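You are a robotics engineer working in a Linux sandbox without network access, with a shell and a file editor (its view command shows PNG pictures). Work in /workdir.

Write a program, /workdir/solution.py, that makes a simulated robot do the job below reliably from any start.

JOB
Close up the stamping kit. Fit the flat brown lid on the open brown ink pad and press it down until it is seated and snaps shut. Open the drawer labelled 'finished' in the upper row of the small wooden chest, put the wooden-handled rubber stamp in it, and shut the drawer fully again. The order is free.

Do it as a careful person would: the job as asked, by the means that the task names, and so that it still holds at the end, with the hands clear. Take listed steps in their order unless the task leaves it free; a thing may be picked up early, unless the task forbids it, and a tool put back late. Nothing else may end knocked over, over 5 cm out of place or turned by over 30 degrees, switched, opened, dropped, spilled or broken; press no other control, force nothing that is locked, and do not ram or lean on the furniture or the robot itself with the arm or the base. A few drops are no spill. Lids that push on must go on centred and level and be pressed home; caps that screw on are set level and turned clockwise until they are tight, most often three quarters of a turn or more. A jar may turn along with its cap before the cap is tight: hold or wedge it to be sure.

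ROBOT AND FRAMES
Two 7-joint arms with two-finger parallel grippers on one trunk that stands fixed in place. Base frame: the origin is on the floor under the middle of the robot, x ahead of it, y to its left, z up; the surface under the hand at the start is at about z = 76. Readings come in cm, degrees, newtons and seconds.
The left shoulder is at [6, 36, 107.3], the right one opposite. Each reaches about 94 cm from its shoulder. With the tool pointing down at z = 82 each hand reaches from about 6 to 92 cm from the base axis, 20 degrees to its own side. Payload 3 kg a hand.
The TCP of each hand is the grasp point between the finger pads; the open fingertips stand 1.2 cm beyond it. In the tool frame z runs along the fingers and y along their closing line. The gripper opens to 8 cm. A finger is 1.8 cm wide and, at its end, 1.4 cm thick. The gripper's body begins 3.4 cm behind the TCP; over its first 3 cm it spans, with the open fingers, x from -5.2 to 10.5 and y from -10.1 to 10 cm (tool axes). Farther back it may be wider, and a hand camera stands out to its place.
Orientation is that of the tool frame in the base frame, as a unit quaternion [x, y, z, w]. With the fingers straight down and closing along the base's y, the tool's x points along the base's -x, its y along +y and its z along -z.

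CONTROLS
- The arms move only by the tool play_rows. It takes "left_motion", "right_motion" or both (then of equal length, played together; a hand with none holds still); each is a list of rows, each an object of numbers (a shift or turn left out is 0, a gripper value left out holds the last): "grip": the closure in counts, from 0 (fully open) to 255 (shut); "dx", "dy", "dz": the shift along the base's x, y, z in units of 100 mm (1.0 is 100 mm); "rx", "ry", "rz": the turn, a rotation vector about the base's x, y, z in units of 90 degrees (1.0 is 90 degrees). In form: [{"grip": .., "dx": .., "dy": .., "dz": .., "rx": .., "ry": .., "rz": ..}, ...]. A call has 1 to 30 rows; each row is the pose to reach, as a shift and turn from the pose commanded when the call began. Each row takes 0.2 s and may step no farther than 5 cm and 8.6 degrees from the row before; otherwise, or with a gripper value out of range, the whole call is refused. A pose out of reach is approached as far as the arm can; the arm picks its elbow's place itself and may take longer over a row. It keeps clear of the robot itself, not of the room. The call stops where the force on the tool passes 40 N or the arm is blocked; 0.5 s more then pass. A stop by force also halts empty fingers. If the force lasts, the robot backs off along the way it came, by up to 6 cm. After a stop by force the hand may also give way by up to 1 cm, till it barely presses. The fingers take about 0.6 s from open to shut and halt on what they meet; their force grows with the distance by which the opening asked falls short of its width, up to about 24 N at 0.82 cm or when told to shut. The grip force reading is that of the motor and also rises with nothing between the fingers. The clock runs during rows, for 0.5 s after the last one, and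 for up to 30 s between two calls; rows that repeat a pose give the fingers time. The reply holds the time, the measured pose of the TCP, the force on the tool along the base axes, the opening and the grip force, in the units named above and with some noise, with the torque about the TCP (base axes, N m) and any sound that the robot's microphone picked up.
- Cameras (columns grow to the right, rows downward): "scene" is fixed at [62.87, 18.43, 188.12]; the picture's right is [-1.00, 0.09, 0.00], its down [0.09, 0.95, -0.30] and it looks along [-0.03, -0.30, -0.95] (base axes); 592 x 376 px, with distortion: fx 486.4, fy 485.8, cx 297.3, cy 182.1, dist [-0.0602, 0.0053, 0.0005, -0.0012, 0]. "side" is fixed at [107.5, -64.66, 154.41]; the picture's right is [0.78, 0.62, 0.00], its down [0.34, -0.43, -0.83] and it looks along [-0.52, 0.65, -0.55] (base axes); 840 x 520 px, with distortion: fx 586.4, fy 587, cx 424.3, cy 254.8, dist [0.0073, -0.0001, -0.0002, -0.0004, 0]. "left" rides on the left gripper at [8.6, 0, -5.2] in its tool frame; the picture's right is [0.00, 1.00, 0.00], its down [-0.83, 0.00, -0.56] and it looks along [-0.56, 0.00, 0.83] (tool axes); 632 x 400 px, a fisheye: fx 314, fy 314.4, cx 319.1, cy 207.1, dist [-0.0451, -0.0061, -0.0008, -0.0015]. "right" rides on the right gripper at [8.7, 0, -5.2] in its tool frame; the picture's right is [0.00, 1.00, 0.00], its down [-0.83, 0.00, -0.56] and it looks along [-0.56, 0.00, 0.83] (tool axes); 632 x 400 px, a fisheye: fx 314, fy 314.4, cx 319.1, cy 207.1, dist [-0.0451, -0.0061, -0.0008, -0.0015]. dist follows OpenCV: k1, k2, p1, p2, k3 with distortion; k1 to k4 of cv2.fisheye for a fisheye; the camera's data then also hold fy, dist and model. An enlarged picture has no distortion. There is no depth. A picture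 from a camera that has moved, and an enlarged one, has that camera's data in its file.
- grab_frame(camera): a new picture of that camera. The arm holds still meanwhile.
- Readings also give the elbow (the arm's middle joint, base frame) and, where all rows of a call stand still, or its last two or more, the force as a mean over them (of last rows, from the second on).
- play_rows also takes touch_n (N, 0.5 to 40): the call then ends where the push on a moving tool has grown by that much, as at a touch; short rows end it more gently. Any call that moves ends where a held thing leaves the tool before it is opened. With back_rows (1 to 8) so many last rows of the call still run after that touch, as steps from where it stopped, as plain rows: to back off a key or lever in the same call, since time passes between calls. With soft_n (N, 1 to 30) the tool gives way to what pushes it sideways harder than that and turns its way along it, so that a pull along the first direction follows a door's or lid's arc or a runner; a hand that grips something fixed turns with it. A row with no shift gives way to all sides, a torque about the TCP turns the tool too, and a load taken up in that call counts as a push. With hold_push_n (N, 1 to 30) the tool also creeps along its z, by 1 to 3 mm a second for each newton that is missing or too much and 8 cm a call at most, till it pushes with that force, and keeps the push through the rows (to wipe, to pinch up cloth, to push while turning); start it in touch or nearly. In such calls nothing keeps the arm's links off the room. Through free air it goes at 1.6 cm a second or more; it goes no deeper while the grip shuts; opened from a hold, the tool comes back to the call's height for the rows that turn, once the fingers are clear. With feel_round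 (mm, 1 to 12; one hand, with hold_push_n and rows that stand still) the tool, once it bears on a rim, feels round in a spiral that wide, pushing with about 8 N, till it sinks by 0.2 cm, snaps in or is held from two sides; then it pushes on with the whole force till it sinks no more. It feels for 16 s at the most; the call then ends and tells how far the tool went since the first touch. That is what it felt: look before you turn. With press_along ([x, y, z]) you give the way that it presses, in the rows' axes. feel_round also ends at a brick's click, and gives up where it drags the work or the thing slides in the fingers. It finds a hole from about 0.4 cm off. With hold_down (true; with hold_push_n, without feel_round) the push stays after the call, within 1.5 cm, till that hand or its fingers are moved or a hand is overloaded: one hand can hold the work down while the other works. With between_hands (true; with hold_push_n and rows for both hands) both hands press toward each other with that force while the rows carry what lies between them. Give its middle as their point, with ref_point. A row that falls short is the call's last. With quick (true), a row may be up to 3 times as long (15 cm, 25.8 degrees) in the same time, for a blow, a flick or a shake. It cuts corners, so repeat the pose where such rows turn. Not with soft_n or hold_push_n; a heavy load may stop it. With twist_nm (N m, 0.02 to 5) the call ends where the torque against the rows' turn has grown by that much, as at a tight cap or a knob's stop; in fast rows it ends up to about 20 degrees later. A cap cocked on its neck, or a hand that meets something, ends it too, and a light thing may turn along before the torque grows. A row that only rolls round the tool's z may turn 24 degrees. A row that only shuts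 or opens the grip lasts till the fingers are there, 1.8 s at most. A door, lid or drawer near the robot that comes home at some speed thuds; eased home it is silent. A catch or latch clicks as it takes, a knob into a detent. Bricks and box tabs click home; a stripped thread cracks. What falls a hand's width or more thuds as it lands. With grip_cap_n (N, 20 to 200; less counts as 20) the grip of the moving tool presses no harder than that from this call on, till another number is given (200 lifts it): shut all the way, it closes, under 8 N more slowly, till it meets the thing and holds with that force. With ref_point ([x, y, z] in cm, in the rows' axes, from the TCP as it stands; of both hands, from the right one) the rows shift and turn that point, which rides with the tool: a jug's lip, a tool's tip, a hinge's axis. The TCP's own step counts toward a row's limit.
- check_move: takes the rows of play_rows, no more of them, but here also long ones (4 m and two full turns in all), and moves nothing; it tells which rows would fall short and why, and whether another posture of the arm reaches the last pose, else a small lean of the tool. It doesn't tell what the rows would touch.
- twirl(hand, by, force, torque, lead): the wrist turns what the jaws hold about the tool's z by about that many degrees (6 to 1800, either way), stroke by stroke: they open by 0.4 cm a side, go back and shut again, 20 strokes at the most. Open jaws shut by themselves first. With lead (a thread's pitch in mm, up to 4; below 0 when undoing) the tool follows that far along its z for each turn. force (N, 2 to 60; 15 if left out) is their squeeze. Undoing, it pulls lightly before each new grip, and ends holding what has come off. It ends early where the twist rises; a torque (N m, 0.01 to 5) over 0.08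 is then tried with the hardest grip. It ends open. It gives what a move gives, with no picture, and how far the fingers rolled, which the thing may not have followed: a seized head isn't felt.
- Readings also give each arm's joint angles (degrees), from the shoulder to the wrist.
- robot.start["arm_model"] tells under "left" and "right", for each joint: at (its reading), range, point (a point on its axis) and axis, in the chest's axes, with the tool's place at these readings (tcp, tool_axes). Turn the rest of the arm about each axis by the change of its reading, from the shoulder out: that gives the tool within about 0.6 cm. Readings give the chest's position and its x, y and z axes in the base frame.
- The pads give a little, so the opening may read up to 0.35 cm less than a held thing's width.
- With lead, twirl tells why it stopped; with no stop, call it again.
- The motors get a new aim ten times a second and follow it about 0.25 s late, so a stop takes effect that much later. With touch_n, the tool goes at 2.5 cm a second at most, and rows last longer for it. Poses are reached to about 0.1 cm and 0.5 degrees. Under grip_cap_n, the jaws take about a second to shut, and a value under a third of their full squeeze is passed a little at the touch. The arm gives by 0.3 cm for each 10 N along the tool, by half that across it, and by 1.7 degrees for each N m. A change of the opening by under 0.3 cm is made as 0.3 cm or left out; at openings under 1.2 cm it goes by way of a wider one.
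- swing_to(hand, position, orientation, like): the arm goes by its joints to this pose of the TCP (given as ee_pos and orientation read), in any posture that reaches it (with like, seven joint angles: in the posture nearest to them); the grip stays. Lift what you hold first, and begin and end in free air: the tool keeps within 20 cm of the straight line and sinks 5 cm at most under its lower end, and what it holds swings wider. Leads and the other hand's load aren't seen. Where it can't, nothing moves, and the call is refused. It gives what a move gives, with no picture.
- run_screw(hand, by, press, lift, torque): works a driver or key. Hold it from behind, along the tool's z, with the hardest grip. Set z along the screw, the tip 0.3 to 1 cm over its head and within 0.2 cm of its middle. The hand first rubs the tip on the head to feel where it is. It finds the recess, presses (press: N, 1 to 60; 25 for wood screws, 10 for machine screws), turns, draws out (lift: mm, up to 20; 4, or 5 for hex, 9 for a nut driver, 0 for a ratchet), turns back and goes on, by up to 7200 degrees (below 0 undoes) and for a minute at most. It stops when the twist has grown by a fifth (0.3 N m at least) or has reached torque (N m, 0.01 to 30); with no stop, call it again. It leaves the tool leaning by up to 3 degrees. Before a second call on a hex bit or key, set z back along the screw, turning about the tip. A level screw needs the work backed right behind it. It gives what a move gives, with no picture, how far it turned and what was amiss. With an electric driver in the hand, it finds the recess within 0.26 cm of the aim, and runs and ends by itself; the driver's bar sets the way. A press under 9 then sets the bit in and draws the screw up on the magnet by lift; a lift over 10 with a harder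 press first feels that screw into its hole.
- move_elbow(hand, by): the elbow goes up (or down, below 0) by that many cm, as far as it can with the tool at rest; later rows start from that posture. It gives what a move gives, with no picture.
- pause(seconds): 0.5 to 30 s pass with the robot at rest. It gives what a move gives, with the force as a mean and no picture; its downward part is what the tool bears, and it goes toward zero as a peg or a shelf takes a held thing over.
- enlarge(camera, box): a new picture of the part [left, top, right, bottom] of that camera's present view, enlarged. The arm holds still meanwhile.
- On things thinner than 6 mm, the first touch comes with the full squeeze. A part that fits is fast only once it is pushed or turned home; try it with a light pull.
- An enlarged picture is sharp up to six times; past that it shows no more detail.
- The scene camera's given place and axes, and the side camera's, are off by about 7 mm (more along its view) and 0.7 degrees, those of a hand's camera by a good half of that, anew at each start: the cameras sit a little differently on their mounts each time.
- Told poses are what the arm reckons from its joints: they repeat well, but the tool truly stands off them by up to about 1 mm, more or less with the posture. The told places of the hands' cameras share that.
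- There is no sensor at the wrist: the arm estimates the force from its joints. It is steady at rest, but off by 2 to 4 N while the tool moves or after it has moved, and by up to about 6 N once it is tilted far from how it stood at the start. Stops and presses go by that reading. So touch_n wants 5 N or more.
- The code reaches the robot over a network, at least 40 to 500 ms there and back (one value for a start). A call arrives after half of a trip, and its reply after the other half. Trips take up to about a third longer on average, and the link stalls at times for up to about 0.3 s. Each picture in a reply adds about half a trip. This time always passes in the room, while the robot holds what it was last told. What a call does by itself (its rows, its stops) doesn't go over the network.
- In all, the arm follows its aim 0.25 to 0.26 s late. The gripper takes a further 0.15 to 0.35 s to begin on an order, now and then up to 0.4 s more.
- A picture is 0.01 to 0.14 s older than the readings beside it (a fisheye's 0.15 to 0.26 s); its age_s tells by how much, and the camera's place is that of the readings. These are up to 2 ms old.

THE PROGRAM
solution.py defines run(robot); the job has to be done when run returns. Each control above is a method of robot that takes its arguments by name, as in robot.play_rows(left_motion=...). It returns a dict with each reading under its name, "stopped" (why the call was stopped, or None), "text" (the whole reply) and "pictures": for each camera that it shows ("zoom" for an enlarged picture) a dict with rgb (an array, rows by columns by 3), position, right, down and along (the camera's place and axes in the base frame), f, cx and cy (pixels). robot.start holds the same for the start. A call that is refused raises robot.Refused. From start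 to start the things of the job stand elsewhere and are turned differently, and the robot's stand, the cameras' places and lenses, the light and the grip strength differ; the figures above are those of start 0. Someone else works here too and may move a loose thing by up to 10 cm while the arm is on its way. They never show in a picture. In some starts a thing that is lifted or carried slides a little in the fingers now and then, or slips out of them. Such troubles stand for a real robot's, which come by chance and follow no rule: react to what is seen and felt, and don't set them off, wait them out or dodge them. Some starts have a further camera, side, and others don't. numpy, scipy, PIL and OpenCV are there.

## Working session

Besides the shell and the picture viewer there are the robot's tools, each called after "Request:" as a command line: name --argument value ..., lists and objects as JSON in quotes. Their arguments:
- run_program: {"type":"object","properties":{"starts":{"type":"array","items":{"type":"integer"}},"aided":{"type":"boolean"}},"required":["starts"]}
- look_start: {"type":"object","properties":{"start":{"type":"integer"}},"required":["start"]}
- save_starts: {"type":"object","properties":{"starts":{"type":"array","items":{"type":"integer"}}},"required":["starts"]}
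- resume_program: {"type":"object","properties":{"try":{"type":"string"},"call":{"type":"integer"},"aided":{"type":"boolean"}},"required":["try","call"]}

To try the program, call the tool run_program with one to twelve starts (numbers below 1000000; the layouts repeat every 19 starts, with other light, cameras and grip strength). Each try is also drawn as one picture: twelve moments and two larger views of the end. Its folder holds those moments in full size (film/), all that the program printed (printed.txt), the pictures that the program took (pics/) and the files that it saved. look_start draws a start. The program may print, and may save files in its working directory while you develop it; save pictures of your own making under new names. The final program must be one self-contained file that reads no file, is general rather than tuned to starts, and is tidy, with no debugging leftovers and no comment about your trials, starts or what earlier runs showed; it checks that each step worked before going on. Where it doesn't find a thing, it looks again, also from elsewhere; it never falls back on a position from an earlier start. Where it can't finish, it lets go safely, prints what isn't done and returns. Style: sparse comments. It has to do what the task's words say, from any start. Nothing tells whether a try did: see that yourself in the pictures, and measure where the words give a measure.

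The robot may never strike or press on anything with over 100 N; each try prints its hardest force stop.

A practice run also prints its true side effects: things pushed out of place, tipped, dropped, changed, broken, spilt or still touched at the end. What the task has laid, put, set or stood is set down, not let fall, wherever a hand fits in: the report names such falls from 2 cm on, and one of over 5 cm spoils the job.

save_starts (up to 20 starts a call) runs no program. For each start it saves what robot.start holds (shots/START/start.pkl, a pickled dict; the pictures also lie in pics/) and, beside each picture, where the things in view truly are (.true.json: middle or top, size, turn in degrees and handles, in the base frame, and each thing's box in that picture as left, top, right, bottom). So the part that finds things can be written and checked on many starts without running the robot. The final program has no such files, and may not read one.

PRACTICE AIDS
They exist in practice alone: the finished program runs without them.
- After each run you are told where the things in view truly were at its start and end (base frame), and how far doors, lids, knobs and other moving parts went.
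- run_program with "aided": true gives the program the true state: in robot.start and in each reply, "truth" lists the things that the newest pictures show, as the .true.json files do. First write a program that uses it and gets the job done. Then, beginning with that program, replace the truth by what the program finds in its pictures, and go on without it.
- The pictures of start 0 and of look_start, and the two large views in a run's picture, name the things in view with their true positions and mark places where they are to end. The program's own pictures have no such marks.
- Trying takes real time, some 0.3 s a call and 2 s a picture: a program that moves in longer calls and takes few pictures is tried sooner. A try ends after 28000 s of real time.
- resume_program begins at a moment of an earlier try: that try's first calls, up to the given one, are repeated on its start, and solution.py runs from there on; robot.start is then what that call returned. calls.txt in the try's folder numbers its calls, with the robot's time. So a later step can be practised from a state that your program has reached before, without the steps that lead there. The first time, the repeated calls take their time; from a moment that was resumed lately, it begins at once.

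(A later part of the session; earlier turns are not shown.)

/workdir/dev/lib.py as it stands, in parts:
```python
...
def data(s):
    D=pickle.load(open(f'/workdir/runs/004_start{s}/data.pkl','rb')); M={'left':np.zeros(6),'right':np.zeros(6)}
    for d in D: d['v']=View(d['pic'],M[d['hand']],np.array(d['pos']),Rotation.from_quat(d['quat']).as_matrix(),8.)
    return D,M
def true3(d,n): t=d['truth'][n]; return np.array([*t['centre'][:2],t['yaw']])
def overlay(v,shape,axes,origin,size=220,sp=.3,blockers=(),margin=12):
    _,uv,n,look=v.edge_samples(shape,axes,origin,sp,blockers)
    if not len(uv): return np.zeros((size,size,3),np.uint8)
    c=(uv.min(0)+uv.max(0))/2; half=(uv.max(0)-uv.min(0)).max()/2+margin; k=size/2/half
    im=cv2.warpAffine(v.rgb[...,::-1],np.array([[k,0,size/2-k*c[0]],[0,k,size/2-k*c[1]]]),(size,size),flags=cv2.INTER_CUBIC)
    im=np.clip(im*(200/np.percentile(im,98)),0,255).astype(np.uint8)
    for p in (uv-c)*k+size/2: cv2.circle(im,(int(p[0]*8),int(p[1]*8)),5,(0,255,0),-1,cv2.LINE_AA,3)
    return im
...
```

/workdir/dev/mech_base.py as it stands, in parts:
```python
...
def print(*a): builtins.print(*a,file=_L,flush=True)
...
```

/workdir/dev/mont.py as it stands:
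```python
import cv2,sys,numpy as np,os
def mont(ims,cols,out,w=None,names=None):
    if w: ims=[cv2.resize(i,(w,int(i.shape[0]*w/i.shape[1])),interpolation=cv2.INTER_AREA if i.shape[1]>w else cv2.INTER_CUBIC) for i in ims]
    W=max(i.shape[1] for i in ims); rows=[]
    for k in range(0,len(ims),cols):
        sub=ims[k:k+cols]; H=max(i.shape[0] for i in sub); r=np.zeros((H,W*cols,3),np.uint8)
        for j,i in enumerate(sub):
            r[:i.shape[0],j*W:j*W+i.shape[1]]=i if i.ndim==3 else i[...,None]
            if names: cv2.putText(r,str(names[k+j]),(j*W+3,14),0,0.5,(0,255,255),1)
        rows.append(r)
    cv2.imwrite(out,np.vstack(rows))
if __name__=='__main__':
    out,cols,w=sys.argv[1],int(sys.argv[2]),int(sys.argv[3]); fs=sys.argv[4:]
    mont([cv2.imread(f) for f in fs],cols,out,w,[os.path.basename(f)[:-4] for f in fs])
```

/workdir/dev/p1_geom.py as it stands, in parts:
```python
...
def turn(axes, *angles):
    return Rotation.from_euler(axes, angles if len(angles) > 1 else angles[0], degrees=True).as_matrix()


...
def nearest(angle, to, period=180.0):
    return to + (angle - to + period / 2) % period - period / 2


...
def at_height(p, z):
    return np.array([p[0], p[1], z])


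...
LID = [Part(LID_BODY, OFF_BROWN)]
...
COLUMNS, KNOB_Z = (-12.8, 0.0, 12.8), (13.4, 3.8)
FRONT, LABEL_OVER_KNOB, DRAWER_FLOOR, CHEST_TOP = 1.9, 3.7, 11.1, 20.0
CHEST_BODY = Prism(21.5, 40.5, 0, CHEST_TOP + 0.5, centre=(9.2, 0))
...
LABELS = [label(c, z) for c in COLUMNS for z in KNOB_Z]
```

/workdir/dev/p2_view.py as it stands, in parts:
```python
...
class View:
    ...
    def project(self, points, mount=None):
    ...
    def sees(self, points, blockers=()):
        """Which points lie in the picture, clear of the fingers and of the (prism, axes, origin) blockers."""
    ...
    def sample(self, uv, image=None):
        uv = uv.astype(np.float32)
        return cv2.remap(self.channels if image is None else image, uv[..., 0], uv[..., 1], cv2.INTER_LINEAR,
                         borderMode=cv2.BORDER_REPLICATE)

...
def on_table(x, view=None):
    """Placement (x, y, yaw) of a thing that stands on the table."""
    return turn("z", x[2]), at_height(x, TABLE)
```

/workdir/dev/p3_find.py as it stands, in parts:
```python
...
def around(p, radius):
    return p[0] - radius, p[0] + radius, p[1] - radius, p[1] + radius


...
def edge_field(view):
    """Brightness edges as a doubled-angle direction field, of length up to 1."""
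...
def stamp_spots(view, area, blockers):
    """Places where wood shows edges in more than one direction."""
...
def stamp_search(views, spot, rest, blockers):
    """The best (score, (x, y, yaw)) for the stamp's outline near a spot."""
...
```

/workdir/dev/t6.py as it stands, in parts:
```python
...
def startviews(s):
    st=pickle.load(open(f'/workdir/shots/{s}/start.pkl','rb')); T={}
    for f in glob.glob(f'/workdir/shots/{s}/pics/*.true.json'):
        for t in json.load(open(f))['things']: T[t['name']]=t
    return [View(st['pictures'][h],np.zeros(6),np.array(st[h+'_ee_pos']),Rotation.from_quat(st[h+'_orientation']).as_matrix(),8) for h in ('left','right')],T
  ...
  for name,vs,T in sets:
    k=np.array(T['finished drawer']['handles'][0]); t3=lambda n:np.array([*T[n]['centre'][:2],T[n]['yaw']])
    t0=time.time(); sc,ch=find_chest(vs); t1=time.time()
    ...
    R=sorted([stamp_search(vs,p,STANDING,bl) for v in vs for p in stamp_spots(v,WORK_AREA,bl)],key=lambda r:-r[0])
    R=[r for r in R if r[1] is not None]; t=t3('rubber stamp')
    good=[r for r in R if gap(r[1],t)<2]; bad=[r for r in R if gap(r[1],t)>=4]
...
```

View /workdir/tmp/a.png

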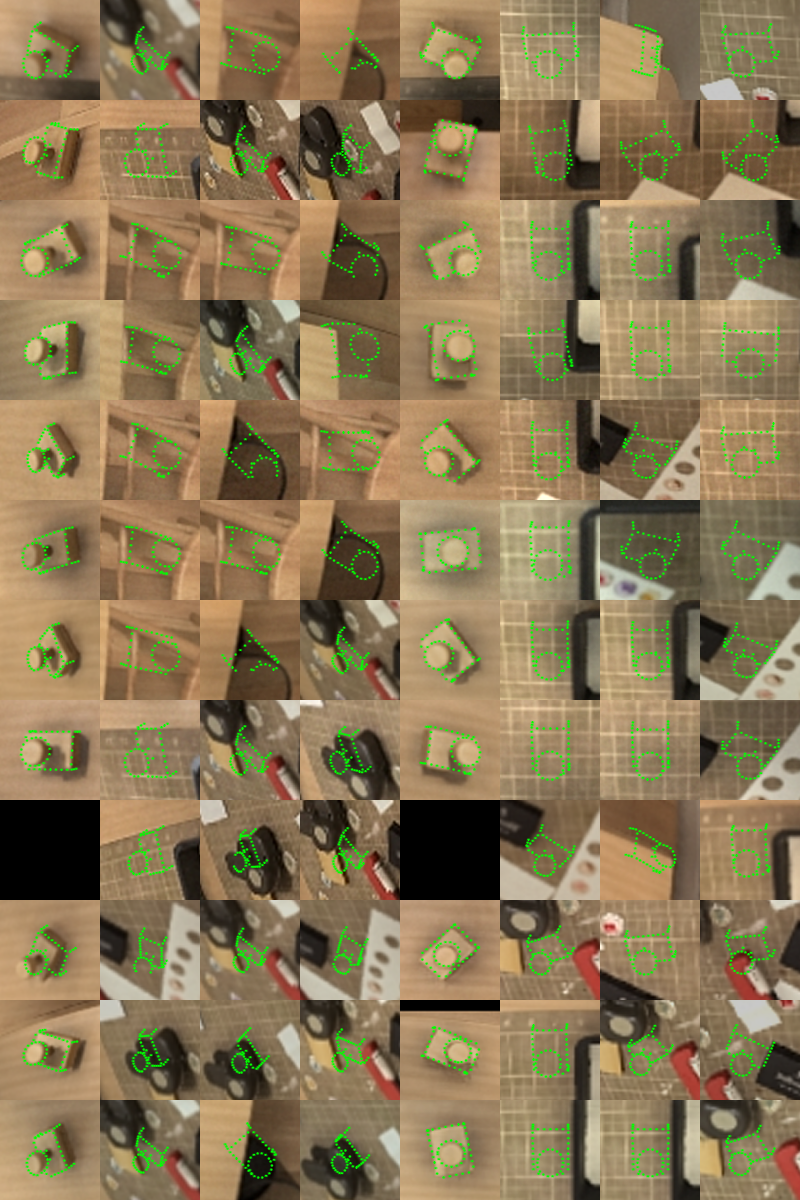

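```bash
cd /workdir/dev; cat > t9.py <<'E'
from lib import *
from t6 import startviews,err
sets=[(f'd{s}',[d['v'] for d in (lambda D:D[:2]+D[8:10])(data(s)[0])],data(s)[0][1]['truth'],data(s)[0]) for s in S]+[(f's{s}',*startviews(s),None) for s in (6,9,13)]
def feats(v,x):
    a=np.arange(0,360,6); ring=np.c_[np.cos(np.radians(a)),np.sin(np.radians(a)),a*0]
    pts=np.vstack([at_height(x,TABLE+1.5)+r*ring for r in (5,6,7)])
    ok=v.sees(pts); uv=v.project(pts[ok])[None]
    cl=np.linalg.norm(v.sample(uv,edge_field(v))[0],axis=1); col=v.sample(uv)[0]
    top=v.sample(v.project(at_height(x,TABLE+STAMP_TOP)+.5*ring)[None])[0]
    return np.r_[np.median(cl),np.median(top,0)-np.median(col,0)]
for name,vs,T,D in sets:
    k=np.array(T['finished drawer']['handles'][0]); t=np.array([*T['rubber stamp']['centre'][:2],T['rubber stamp']['yaw']])
    bl=[(CHEST_BODY,*on_table(k*[1,1,0]+[0,12.8,0]))]
    for i,v in enumerate(vs):
        if i>=2: t=true3(D[6+i],'rubber stamp')
        R=sorted([stamp_search([v],p,STANDING,bl) for p in stamp_spots(v,WORK_AREA,bl)],key=lambda r:-r[0])
        R=[r for r in R if r[1] is not None]
        good=[r for r in R if gap(r[1],t)<2.5]; bad=[r for r in R if gap(r[1],t)>=4]
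        print(name,i,*[f'{r[0]:.2f} {feats(v,r[1])}' if r else '-'*30 for r in (good[:1] or [None])+bad[:3]],sep=' | ')
E
time python3 t9.py
```

```text
d1 | 0 | 0.42 [ 0.32  0.14 -0.02  0.  ] | 0.39 [0.83 0.37 0.04 0.15] | 0.37 [ 0.42 -0.16  0.03  0.02] | 0.29 [ 0.37 -0.56  0.01  0.01]
d1 | 1 | 0.58 [ 0.44  0.17 -0.02  0.02] | 0.32 [0.49 0.08 0.   0.01] | 0.31 [ 0.39 -0.52 -0.05 -0.1 ] | 0.29 [0.54 0.   0.   0.01]
d1 | 2 | 0.56 [ 0.32  0.26 -0.02 -0.  ] | 0.38 [ 0.72  0.59 -0.1  -0.09] | 0.37 [0.64 0.05 0.   0.  ] | 0.29 [ 0.68 -1.1  -0.07 -0.13]
d1 | 3 | 0.37 [0.19 0.06 0.01 0.07] | 0.34 [0.64 0.12 0.   0.01] | 0.31 [ 0.61  0.13 -0.01  0.01] | 0.29 [ 0.67  0.52 -0.11 -0.15]
d2 | 0 | 0.32 [ 0.41  0.2  -0.04  0.01] | 0.35 [ 0.52 -0.04 -0.    0.02] | 0.30 [0.81 0.33 0.06 0.24] | 0.29 [ 0.76 -0.7   0.01  0.04]
d2 | 1 | 0.53 [ 0.34  0.28 -0.03  0.01] | 0.37 [ 0.51 -0.12  0.02 -0.04] | 0.31 [ 0.56 -0.14  0.02  0.04] | 0.31 [ 0.57 -0.15  0.04  0.03]
d2 | 2 | 0.49 [ 0.32  0.01 -0.01  0.05] | 0.35 [ 0.61 -1.72  0.1  -0.08] | 0.35 [ 0.82 -0.75  0.39 -0.05] | 0.34 [ 0.66 -0.02  0.01  0.01]
d2 | 3 | 0.58 [ 0.24  0.01 -0.02  0.04] | 0.40 [ 0.78 -0.32  0.49 -0.06] | 0.38 [ 0.62 -1.16  0.02  0.02] | 0.34 [ 0.31 -0.04  0.03  0.03]
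d8 | 0 | 0.51 [ 0.37  0.21 -0.04  0.02] | 0.37 [ 0.54 -0.13  0.01  0.01] | 0.37 [ 0.55 -0.1   0.01  0.01] | 0.32 [ 0.42 -0.56  0.    0.01]
d8 | 1 | 0.54 [ 0.32  0.24 -0.05  0.01] | 0.39 [ 0.48 -0.16 -0.   -0.01] | 0.36 [ 0.47 -0.17  0.    0.  ] | 0.32 [ 0.54 -0.02  0.01  0.02]
d8 | 2 | 0.38 [ 0.25  0.04 -0.01  0.04] | 0.31 [ 0.7  -0.55 -0.06 -0.05] | 0.29 [ 0.62 -1.11 -0.06 -0.02] | 0.27 [ 0.48  0.08 -0.01  0.01]
d8 | 3 | 0.56 [ 0.19 -0.03  0.    0.07] | 0.30 [ 0.49 -1.29 -0.05 -0.12] | 0.29 [ 0.41 -0.23  0.    0.02] | 0.27 [ 0.21 -1.04 -0.   -0.13]
d11 | 0 | 0.56 [ 0.39  0.22 -0.03  0.01] | 0.40 [ 0.44  0.04 -0.02 -0.01] | 0.31 [0.88 0.51 0.04 0.19] | 0.28 [ 0.43 -0.12 -0.   -0.01]
d11 | 1 | 0.55 [ 0.37  0.17 -0.03  0.01] | 0.34 [ 0.57 -0.12  0.02 -0.  ] | 0.32 [ 0.48 -0.04  0.01  0.01] | 0.30 [ 0.54 -0.17  0.    0.01]
d11 | 2 | 0.59 [ 0.25 -0.12 -0.02  0.01] | 0.36 [ 0.79  0.1  -0.01  0.01] | 0.34 [ 0.37 -0.45  0.04  0.01] | 0.34 [0.6  0.16 0.02 0.03]
d11 | 3 | 0.51 [ 0.1  -0.13  0.01  0.09] | 0.37 [ 0.36 -0.02  0.04  0.06] | 0.35 [ 0.55  0.57 -0.13 -0.16] | 0.34 [ 0.75 -0.1   0.01  0.03]
d12 | 0 | 0.41 [ 0.27  0.14 -0.03 -0.02] | 0.37 [ 0.55 -0.13  0.01  0.01] | 0.35 [ 0.43 -0.54  0.01  0.02] | 0.33 [ 0.47 -0.07  0.01  0.03]
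d12 | 1 | 0.56 [ 0.3   0.16 -0.03  0.  ] | 0.40 [ 0.6  -0.06  0.01  0.01] | 0.34 [ 0.72 -0.03  0.03  0.04] | 0.34 [ 0.55 -0.    0.01  0.  ]
d12 | 2 | 0.45 [ 0.3   0.12 -0.02  0.01] | 0.32 [ 0.47 -0.82  0.08  0.1 ] | 0.29 [0.54 0.04 0.   0.01] | 0.26 [ 0.58  0.42 -0.1  -0.11]
d12 | 3 | 0.53 [ 0.23 -0.13  0.01  0.08] | 0.39 [ 0.75  0.45  0.03 -0.13] | 0.35 [0.71 0.19 0.01 0.03] | 0.35 [ 0.55 -0.03 -0.02 -0.04]
d15 | 0 | 0.41 [ 0.33  0.08 -0.03 -0.  ] | 0.42 [ 0.46  0.1  -0.03 -0.  ] | 0.41 [0.53 0.01 0.   0.  ] | 0.40 [ 0.47 -0.53 -0.01 -0.  ]
d15 | 1 | 0.62 [ 0.25  0.11 -0.03  0.01] | 0.38 [ 0.52 -0.1   0.    0.04] | 0.27 [0.71 0.07 0.04 0.07] | 0.27 [ 0.5  -0.04  0.01  0.02]
d15 | 2 | 0.59 [ 0.22  0.02 -0.02  0.02] | 0.35 [ 0.7  -0.   -0.02 -0.01] | 0.29 [ 0.39 -0.06 -0.12 -0.15] | 0.26 [ 0.61  0.2  -0.06 -0.06]
d15 | 3 | 0.52 [ 0.08 -0.   -0.03  0.01] | 0.36 [ 0.41 -0.2  -0.08 -0.14] | 0.32 [ 0.56 -0.37  0.04  0.03] | 0.32 [ 0.57  0.03 -0.12 -0.15]
d18 | 0 | 0.38 [ 0.26  0.13 -0.03 -0.02] | 0.47 [ 0.47 -0.2   0.02  0.02] | 0.37 [ 0.43 -0.57 -0.    0.01] | 0.35 [0.85 0.46 0.02 0.15]
d18 | 1 | 0.56 [ 0.29  0.15 -0.03 -0.  ] | 0.43 [ 0.55 -0.08 -0.    0.02] | 0.40 [ 0.55  0.03 -0.    0.  ] | 0.34 [ 0.72 -0.05  0.04  0.05]
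d18 | 2 | 0.36 [ 0.3  -0.   -0.02  0.01] | 0.30 [ 0.58 -0.06  0.01 -0.01] | 0.30 [ 0.67 -0.98 -0.05 -0.14] | 0.29 [ 0.6  -0.12  0.02  0.01]
d18 | 3 | 0.53 [ 0.13 -0.16  0.01  0.08] | 0.40 [ 0.45 -0.63  0.03  0.01] | 0.39 [ 0.38 -1.13 -0.09 -0.11] | 0.38 [ 0.77 -0.12  0.39 -0.09]
d22 | 0 | 0.51 [ 0.25  0.16 -0.04  0.01] | 0.36 [ 0.42 -0.08  0.01  0.04] | 0.32 [0.86 0.34 0.04 0.19] | 0.31 [ 0.65 -0.36 -0.03 -0.05]
d22 | 1 | 0.52 [ 0.31  0.17 -0.04 -0.01] | 0.34 [ 0.46 -0.1   0.01 -0.01] | 0.32 [ 0.48 -0.18 -0.01 -0.  ] | 0.30 [0.73 0.04 0.02 0.04]
d22 | 2 | 0.57 [ 0.21  0.05 -0.02  0.01] | 0.39 [ 0.41  0.13  0.02 -0.  ] | 0.24 [ 0.36 -0.26 -0.1  -0.16] | 0.23 [ 0.73  0.21 -0.05 -0.03]
d22 | 3 | 0.51 [ 0.12 -0.07  0.01  0.07] | 0.34 [ 0.63  0.32 -0.11 -0.15] | 0.31 [ 0.55  0.13 -0.01  0.01] | 0.31 [ 0.3  -0.28 -0.09 -0.18]
s6 | 0 | 0.37 [ 0.31 -0.39  0.06  0.11] | 0.39 [ 0.67 -0.01  0.02  0.02] | 0.35 [0.79 0.14 0.06 0.21] | 0.26 [ 0.68 -0.01  0.02  0.01]
s6 | 1 | 0.63 [ 0.37  0.16 -0.03 -0.  ] | 0.32 [0.79 0.07 0.   0.03] | 0.28 [ 0.54  0.   -0.01  0.  ] | 0.27 [ 0.76 -0.41  0.71 -0.09]
s9 | 0 | 0.48 [ 0.4   0.23 -0.04 -0.02] | 0.31 [ 0.67 -0.46 -0.02 -0.05] | 0.30 [ 0.55 -0.8  -0.04 -0.08] | 0.30 [0.75 0.09 0.06 0.19]
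s9 | 1 | 0.51 [ 0.41  0.21 -0.04 -0.02] | 0.38 [ 0.55 -0.09 -0.    0.01] | 0.34 [ 0.77  0.12 -0.    0.03] | 0.33 [ 0.71 -0.03  0.02  0.02]
s13 | 0 | 0.36 [ 0.28  0.13 -0.02  0.01] | 0.37 [0.78 0.15 0.07 0.24] | 0.34 [ 0.44 -1.38 -0.1  -0.17] | 0.29 [ 0.52 -0.85 -0.04 -0.09]
s13 | 1 | 0.62 [ 0.37  0.14 -0.03 -0.  ] | 0.46 [ 0.58 -0.05  0.   -0.  ] | 0.45 [ 0.54 -0.05  0.    0.  ] | 0.34 [ 0.71  0.08 -0.    0.02]
real	0m38.337s
user	0m44.023s
sys	0m1.013s
```

```bash
cd /workdir/dev; cat > t10.py <<'E'
from lib import *
from scipy.optimize import minimize
ims=[]
for s in S:
    D,MM=data(s); vs=[d['v'] for d in D if d['tag']=='lid']; t=true3(D[4],'ink pad lid')
    f=fit(vs,LID,on_table,t,[2,2,10],reaches=(14,8,4,2.5,2),mount=MM['left'])
    k=np.array(D[2]['truth']['finished drawer']['handles'][0])
    c=np.array([k[0],k[1]+12.8,0])
    pl=lambda x,v:(turn('z',x[2]),np.array([x[0],x[1],TABLE+x[3]]))
    g=fit([D[2]['v'],D[3]['v']],LABELS[::2],pl,[*c,0],[2,2,5,1],reaches=(10,6,3,2))
    g2=fit([D[2]['v']],LABELS,pl,[*c,0],[2,2,5,1],reaches=(10,6,3,2))
    g3=fit([D[2]['v']],LABELS,on_table,c,[2,2,5],reaches=(10,6,3,2))
    print(s,'%.2f'%f.quality,f.x-t,MM['left'],g.x-[*c,0],'%.2f'%g.quality,g2.x-[*c,0],'%.2f'%g2.quality,g3.x-c,'%.2f'%g3.quality)
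    if s in (1,15): ims.append(np.hstack([overlay(D[i]['v'],LABELS,*pl(g2.x,0),size=600,sp=.5,margin=30)[120:480] for i in (2,3)]))
cv2.imwrite('/workdir/tmp/a.png',np.vstack(ims))
E
time python3 t10.py
```

```text
1 0.95 [ 0.05 -0.03  0.14] [ 0.46 -0.5  -0.15 -0.18 -0.21  0.21] [-0.12 -0.03  0.12  0.03] 0.98 [-0.04  0.   -0.01 -0.03] 1.00 [-0.07  0.   -0.01] 1.00
2 0.97 [ 0.02  0.11 -0.13] [-0.15 -0.72  0.22  0.14  0.11  0.12] [-0.1   0.14 -0.29 -0.09] 0.98 [-0.09  0.12 -0.25 -0.11] 0.98 [-0.2   0.11 -0.24] 0.98
8 0.99 [ 0.08 -0.    0.16] [ 0.19 -0.01  1.28  0.14  0.12 -0.08] [-0.06  0.06  0.25 -0.13] 0.87 [-0.09  0.03  0.22 -0.18] 0.99 [-0.26  0.03  0.24] 0.96
11 0.99 [0.03 0.16 0.35] [ 0.02  0.24 -0.03 -0.39  0.13 -0.2 ] [-0.11  0.19  0.47 -0.03] 0.98 [ 0.02  0.14  0.46 -0.1 ] 1.00 [-0.08  0.14  0.47] 0.98
12 0.99 [-0.07  0.09 -0.32] [ 0.08 -0.26  0.31 -0.11  0.14 -0.04] [-0.21  0.11 -0.44 -0.07] 0.98 [-0.2   0.08 -0.37 -0.08] 0.99 [-0.27  0.08 -0.37] 0.99
15 0.94 [-0.13 -0.08  0.04] [-0.18 -0.41  0.48 -0.59 -0.13 -0.02] [-0.21 -0.03 -0.02 -0.1 ] 0.91 [-0.18 -0.15  0.05 -0.16] 1.00 [-0.35 -0.14  0.03] 0.98
18 1.00 [ 0.05 -0.1   0.13] [ 0.17 -0.51 -0.   -0.28  0.45  0.03] [-0.05 -0.05  0.18  0.01] 0.96 [-0.01 -0.08  0.25 -0.1 ] 1.00 [-0.11 -0.08  0.25] 0.98
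22 1.00 [-0.2  -0.08 -0.13] [-0.31 -0.52  0.08 -0.46 -0.22  0.13] [-0.31 -0.1  -0.2  -0.11] 0.99 [-0.3  -0.12 -0.2  -0.17] 1.00 [-0.48 -0.12 -0.24] 0.98
real	0m2.621s
user	0m2.673s
sys	0m0.114s
```

View /workdir/tmp/a.png

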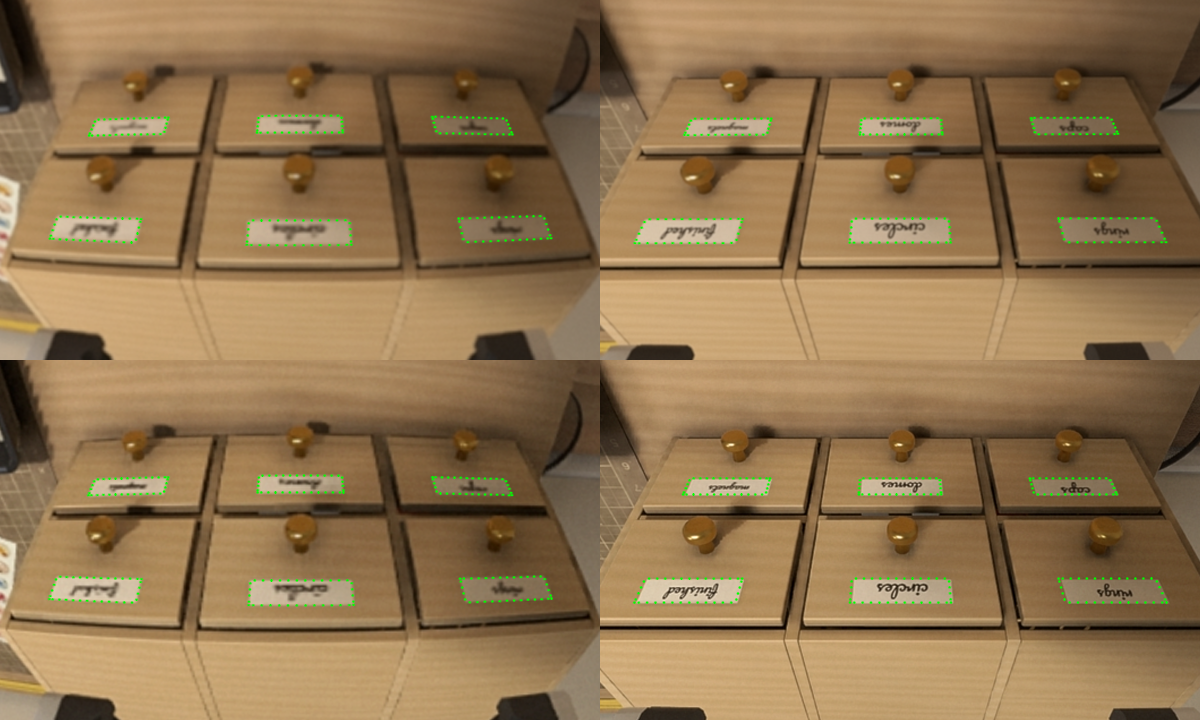

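View /workdir/runs/002_start0/pics/028_zoom.png

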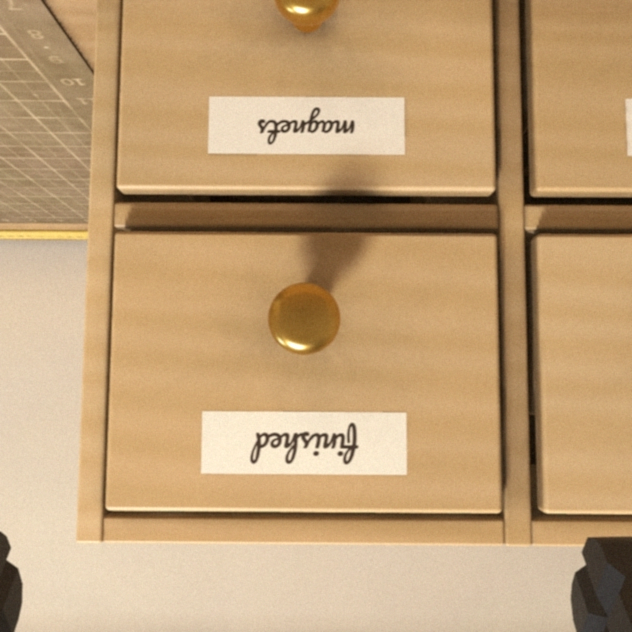

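```bash
cd /workdir/dev; sed -i 's/FRONT, LABEL_OVER_KNOB, DRAWER_FLOOR, CHEST_TOP = 1.9, 3.7,/FRONT, LABEL_OVER_KNOB, DRAWER_FLOOR, CHEST_TOP = 1.8, 3.6,/' p1_geom.py; cat > t11.py <<'E'
from lib import *
im=cv2.imread('/workdir/runs/002_start0/pics/028_zoom.png',0).astype(np.float32)
src=np.float32([[407,474],[201,473],[202,411],[406.5,411.5]])  # TL TR BR BL as read
k=100
H=cv2.getPerspectiveTransform(src,np.float32([[0,0],[600,0],[600,180],[0,180]]))
r=cv2.warpPerspective(im,H,(600,180),flags=cv2.INTER_CUBIC)
w=r[18:162,132:468]; w=cv2.resize(w,(56,18),interpolation=cv2.INTER_AREA)
ink=1-(w-np.percentile(w,2))/(np.percentile(w,70)-np.percentile(w,2))
rows=[''.join('#' if a>.42 else '.' for a in row) for row in ink]
print('\n'.join(rows))
T=np.array([[c=='#' for c in row] for row in rows],np.float32)
def read(v,ch,col):
    axes,o=on_table(ch); y,z=np.meshgrid(np.arange(2.4,-2.4,-0.06),np.arange(0.88,-0.88,-0.08))
    p=np.dstack([y*0+FRONT,y+col,z+KNOB_Z[0]+LABEL_OVER_KNOB])@axes.T+o
    g=-v.sample(v.project(p))[...,0].copy()
    bp=lambda a:cv2.GaussianBlur(a,(0,0),.9)-cv2.GaussianBlur(a,(0,0),4)
    return cv2.matchTemplate(bp(g),bp(T),cv2.TM_CCOEFF_NORMED).max()
for s in S:
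    D,MM=data(s); vs=[d['v'] for d in D if d['tag']=='lid']; t=true3(D[4],'ink pad lid')
    f=fit(vs,LID,on_table,t,[2,2,10],reaches=(14,8,4,2.5,2),mount=MM['left'])
    k=np.array(D[2]['truth']['finished drawer']['handles'][0]); c=np.array([k[0],k[1]+12.8,0])
    g=fit([D[2]['v']],LABELS,on_table,c,[2,2,5],reaches=(10,6,3,2))
    print(s,g.x-c,[np.array([read(D[i]['v'],g.x,col) for col in COLUMNS]) for i in (2,3)])
E
python3 t11.py
```

```text
........................................................
.......#...........................#................#...
.....####........................####..............###..
.....#..#........................##.#.............##.#..
....##.##.#...........#.........##.##.............##.#..
....##.#.###.........##.........##.#..............#..#..
...####.........................###..............##.#...
..#########..##.###..##....#...#######...###....#####...
...##...###..######.##....##...#######..#####.######....
...##.#.##..#######.##...####..######..##.##.##..##.....
...##.#.##..###.##..##..##.##..###.##..####..##..##.....
...##.#.#######.#########.########.#################....
...##.#..##..#...##..##...####..#...##...###..##..#.....
...##.#.................................................
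...####.................................................
...###..................................................
........................................................
........................................................
1 [ 0.13 -0.   -0.01] [array([0.79, 0.66, 0.5 ], dtype=float32), array([0.9 , 0.6 , 0.48], dtype=float32)]
2 [ 0.    0.12 -0.25] [array([0.83, 0.6 , 0.5 ], dtype=float32), array([0.91, 0.56, 0.49], dtype=float32)]
8 [-0.06  0.03  0.23] [array([0.83, 0.63, 0.48], dtype=float32), array([0.92, 0.61, 0.46], dtype=float32)]
11 [0.12 0.14 0.46] [array([0.81, 0.64, 0.49], dtype=float32), array([0.93, 0.48, 0.46], dtype=float32)]
12 [-0.07  0.08 -0.38] [array([0.82, 0.61, 0.48], dtype=float32), array([0.91, 0.55, 0.48], dtype=float32)]
15 [-0.14 -0.15  0.04] [array([0.82, 0.53, 0.5 ], dtype=float32), array([0.93, 0.6 , 0.45], dtype=float32)]
18 [ 0.09 -0.07  0.25] [array([0.81, 0.62, 0.48], dtype=float32), array([0.92, 0.63, 0.43], dtype=float32)]
22 [-0.27 -0.12 -0.22] [array([0.82, 0.64, 0.48], dtype=float32), array([0.92, 0.63, 0.45], dtype=float32)]
```

```bash
cd /workdir/dev; cat > t12.py <<'E'
from lib import *
from t6 import err
ims=[]
for s in S:
    D,MM=data(s)
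    tp={id(d['v']):true3(d,'dye ink pad') for d in (D[1],D[10],D[11])}
    f=fit([D[i]['v'] for i in (1,10,11)],PAD,lambda x,v:on_table(tp[id(v)]+x),np.zeros(3),[.03,.03,.3],reaches=(18,14,8,4,2.5,2),mount=MM['right'])
    out=f'{s} {f.quality:.2f} '
    row=[]
    for i in (1,8,9):
        v=D[i]['v']; t=true3(D[i],'rubber stamp')
        sc,x=stamp_search([v],t+[1,.7,0],STANDING,[])
        g=fit([v],STAMP,on_table,x,[.5,.5,6],reaches=(4,2.5,2),faint=0.01)
        bad=[stamp_search([v],p,STANDING,[]) for p in stamp_spots(v,around(t,25),[]) if gap(p,t)>6]
        bq=[fit([v],STAMP,on_table,b[1],[.5,.5,6],reaches=(4,2.5,2),faint=0.01).quality for b in bad if b[1] is not None]
        out+=f'| {sc:.2f} {np.round(g.x[:2]-t[:2],2)} {nearest(g.x[2]-t[2],0):.0f} q {g.quality:.2f} bad {max(bq+[0]):.2f} '
        row.append(overlay(v,STAMP,*on_table(g.x),size=160,sp=.5))
    print(out); ims.append(np.vstack(row))
cv2.imwrite('/workdir/tmp/a.png',np.hstack(ims))
E
python3 t12.py
```

```text
1 0.94 | 0.59 [-0.   -0.03] -1 q 0.87 bad 0.88 | 0.57 [-0.12 -0.02] 1 q 0.88 bad 0.74 | 0.62 [-0.23 -0.04] -2 q 0.60 bad 0.80 
2 0.78 | 0.50 [-0.11  0.04] 4 q 0.67 bad 0.67 | 0.49 [-0.07  0.  ] 1 q 0.73 bad 0.69 | 0.59 [ 0.09 -0.07] 1 q 0.71 bad 0.71 
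8 0.79 | 0.55 [-0.1  0. ] 2 q 0.79 bad 0.70 | 0.44 [-0.09  0.06] -2 q 0.64 bad 0.60 | 0.51 [-0.13  0.01] 2 q 0.85 bad 0.73 
11 0.92 | 0.59 [ 0.27 -0.1 ] 4 q 0.79 bad 0.66 | 0.66 [ 0.   -0.03] -1 q 0.89 bad 0.75 | 0.52 [-0.02 -0.17] 0 q 0.93 bad 0.68 
12 0.75 | 0.57 [-0.07  0.02] 0 q 0.89 bad 0.79 | 0.57 [-0.02 -0.04] -1 q 0.86 bad 0.80 | 0.62 [ 0.   -0.09] -1 q 0.82 bad 0.79 
15 0.89 | 0.58 [-0.05  0.1 ] 2 q 0.58 bad 0.76 | 0.60 [-0.22  0.03] -0 q 0.86 bad 0.74 | 0.54 [1.08 0.82] 1 q 0.76 bad 0.69 
18 0.74 | 0.58 [ 0.06 -0.  ] 0 q 0.86 bad 0.91 | 0.46 [-0.16 -0.1 ] -0 q 0.80 bad 0.70 | 0.66 [-0.2 -0.2] 0 q 0.89 bad 0.70 
22 0.68 | 0.55 [ 0.06 -0.06] 2 q 0.78 bad 0.96 | 0.51 [-0.04  0.  ] -1 q 0.80 bad 0.69 | 0.47 [-0.02  0.03] 0 q 0.78 bad 0.61 
```

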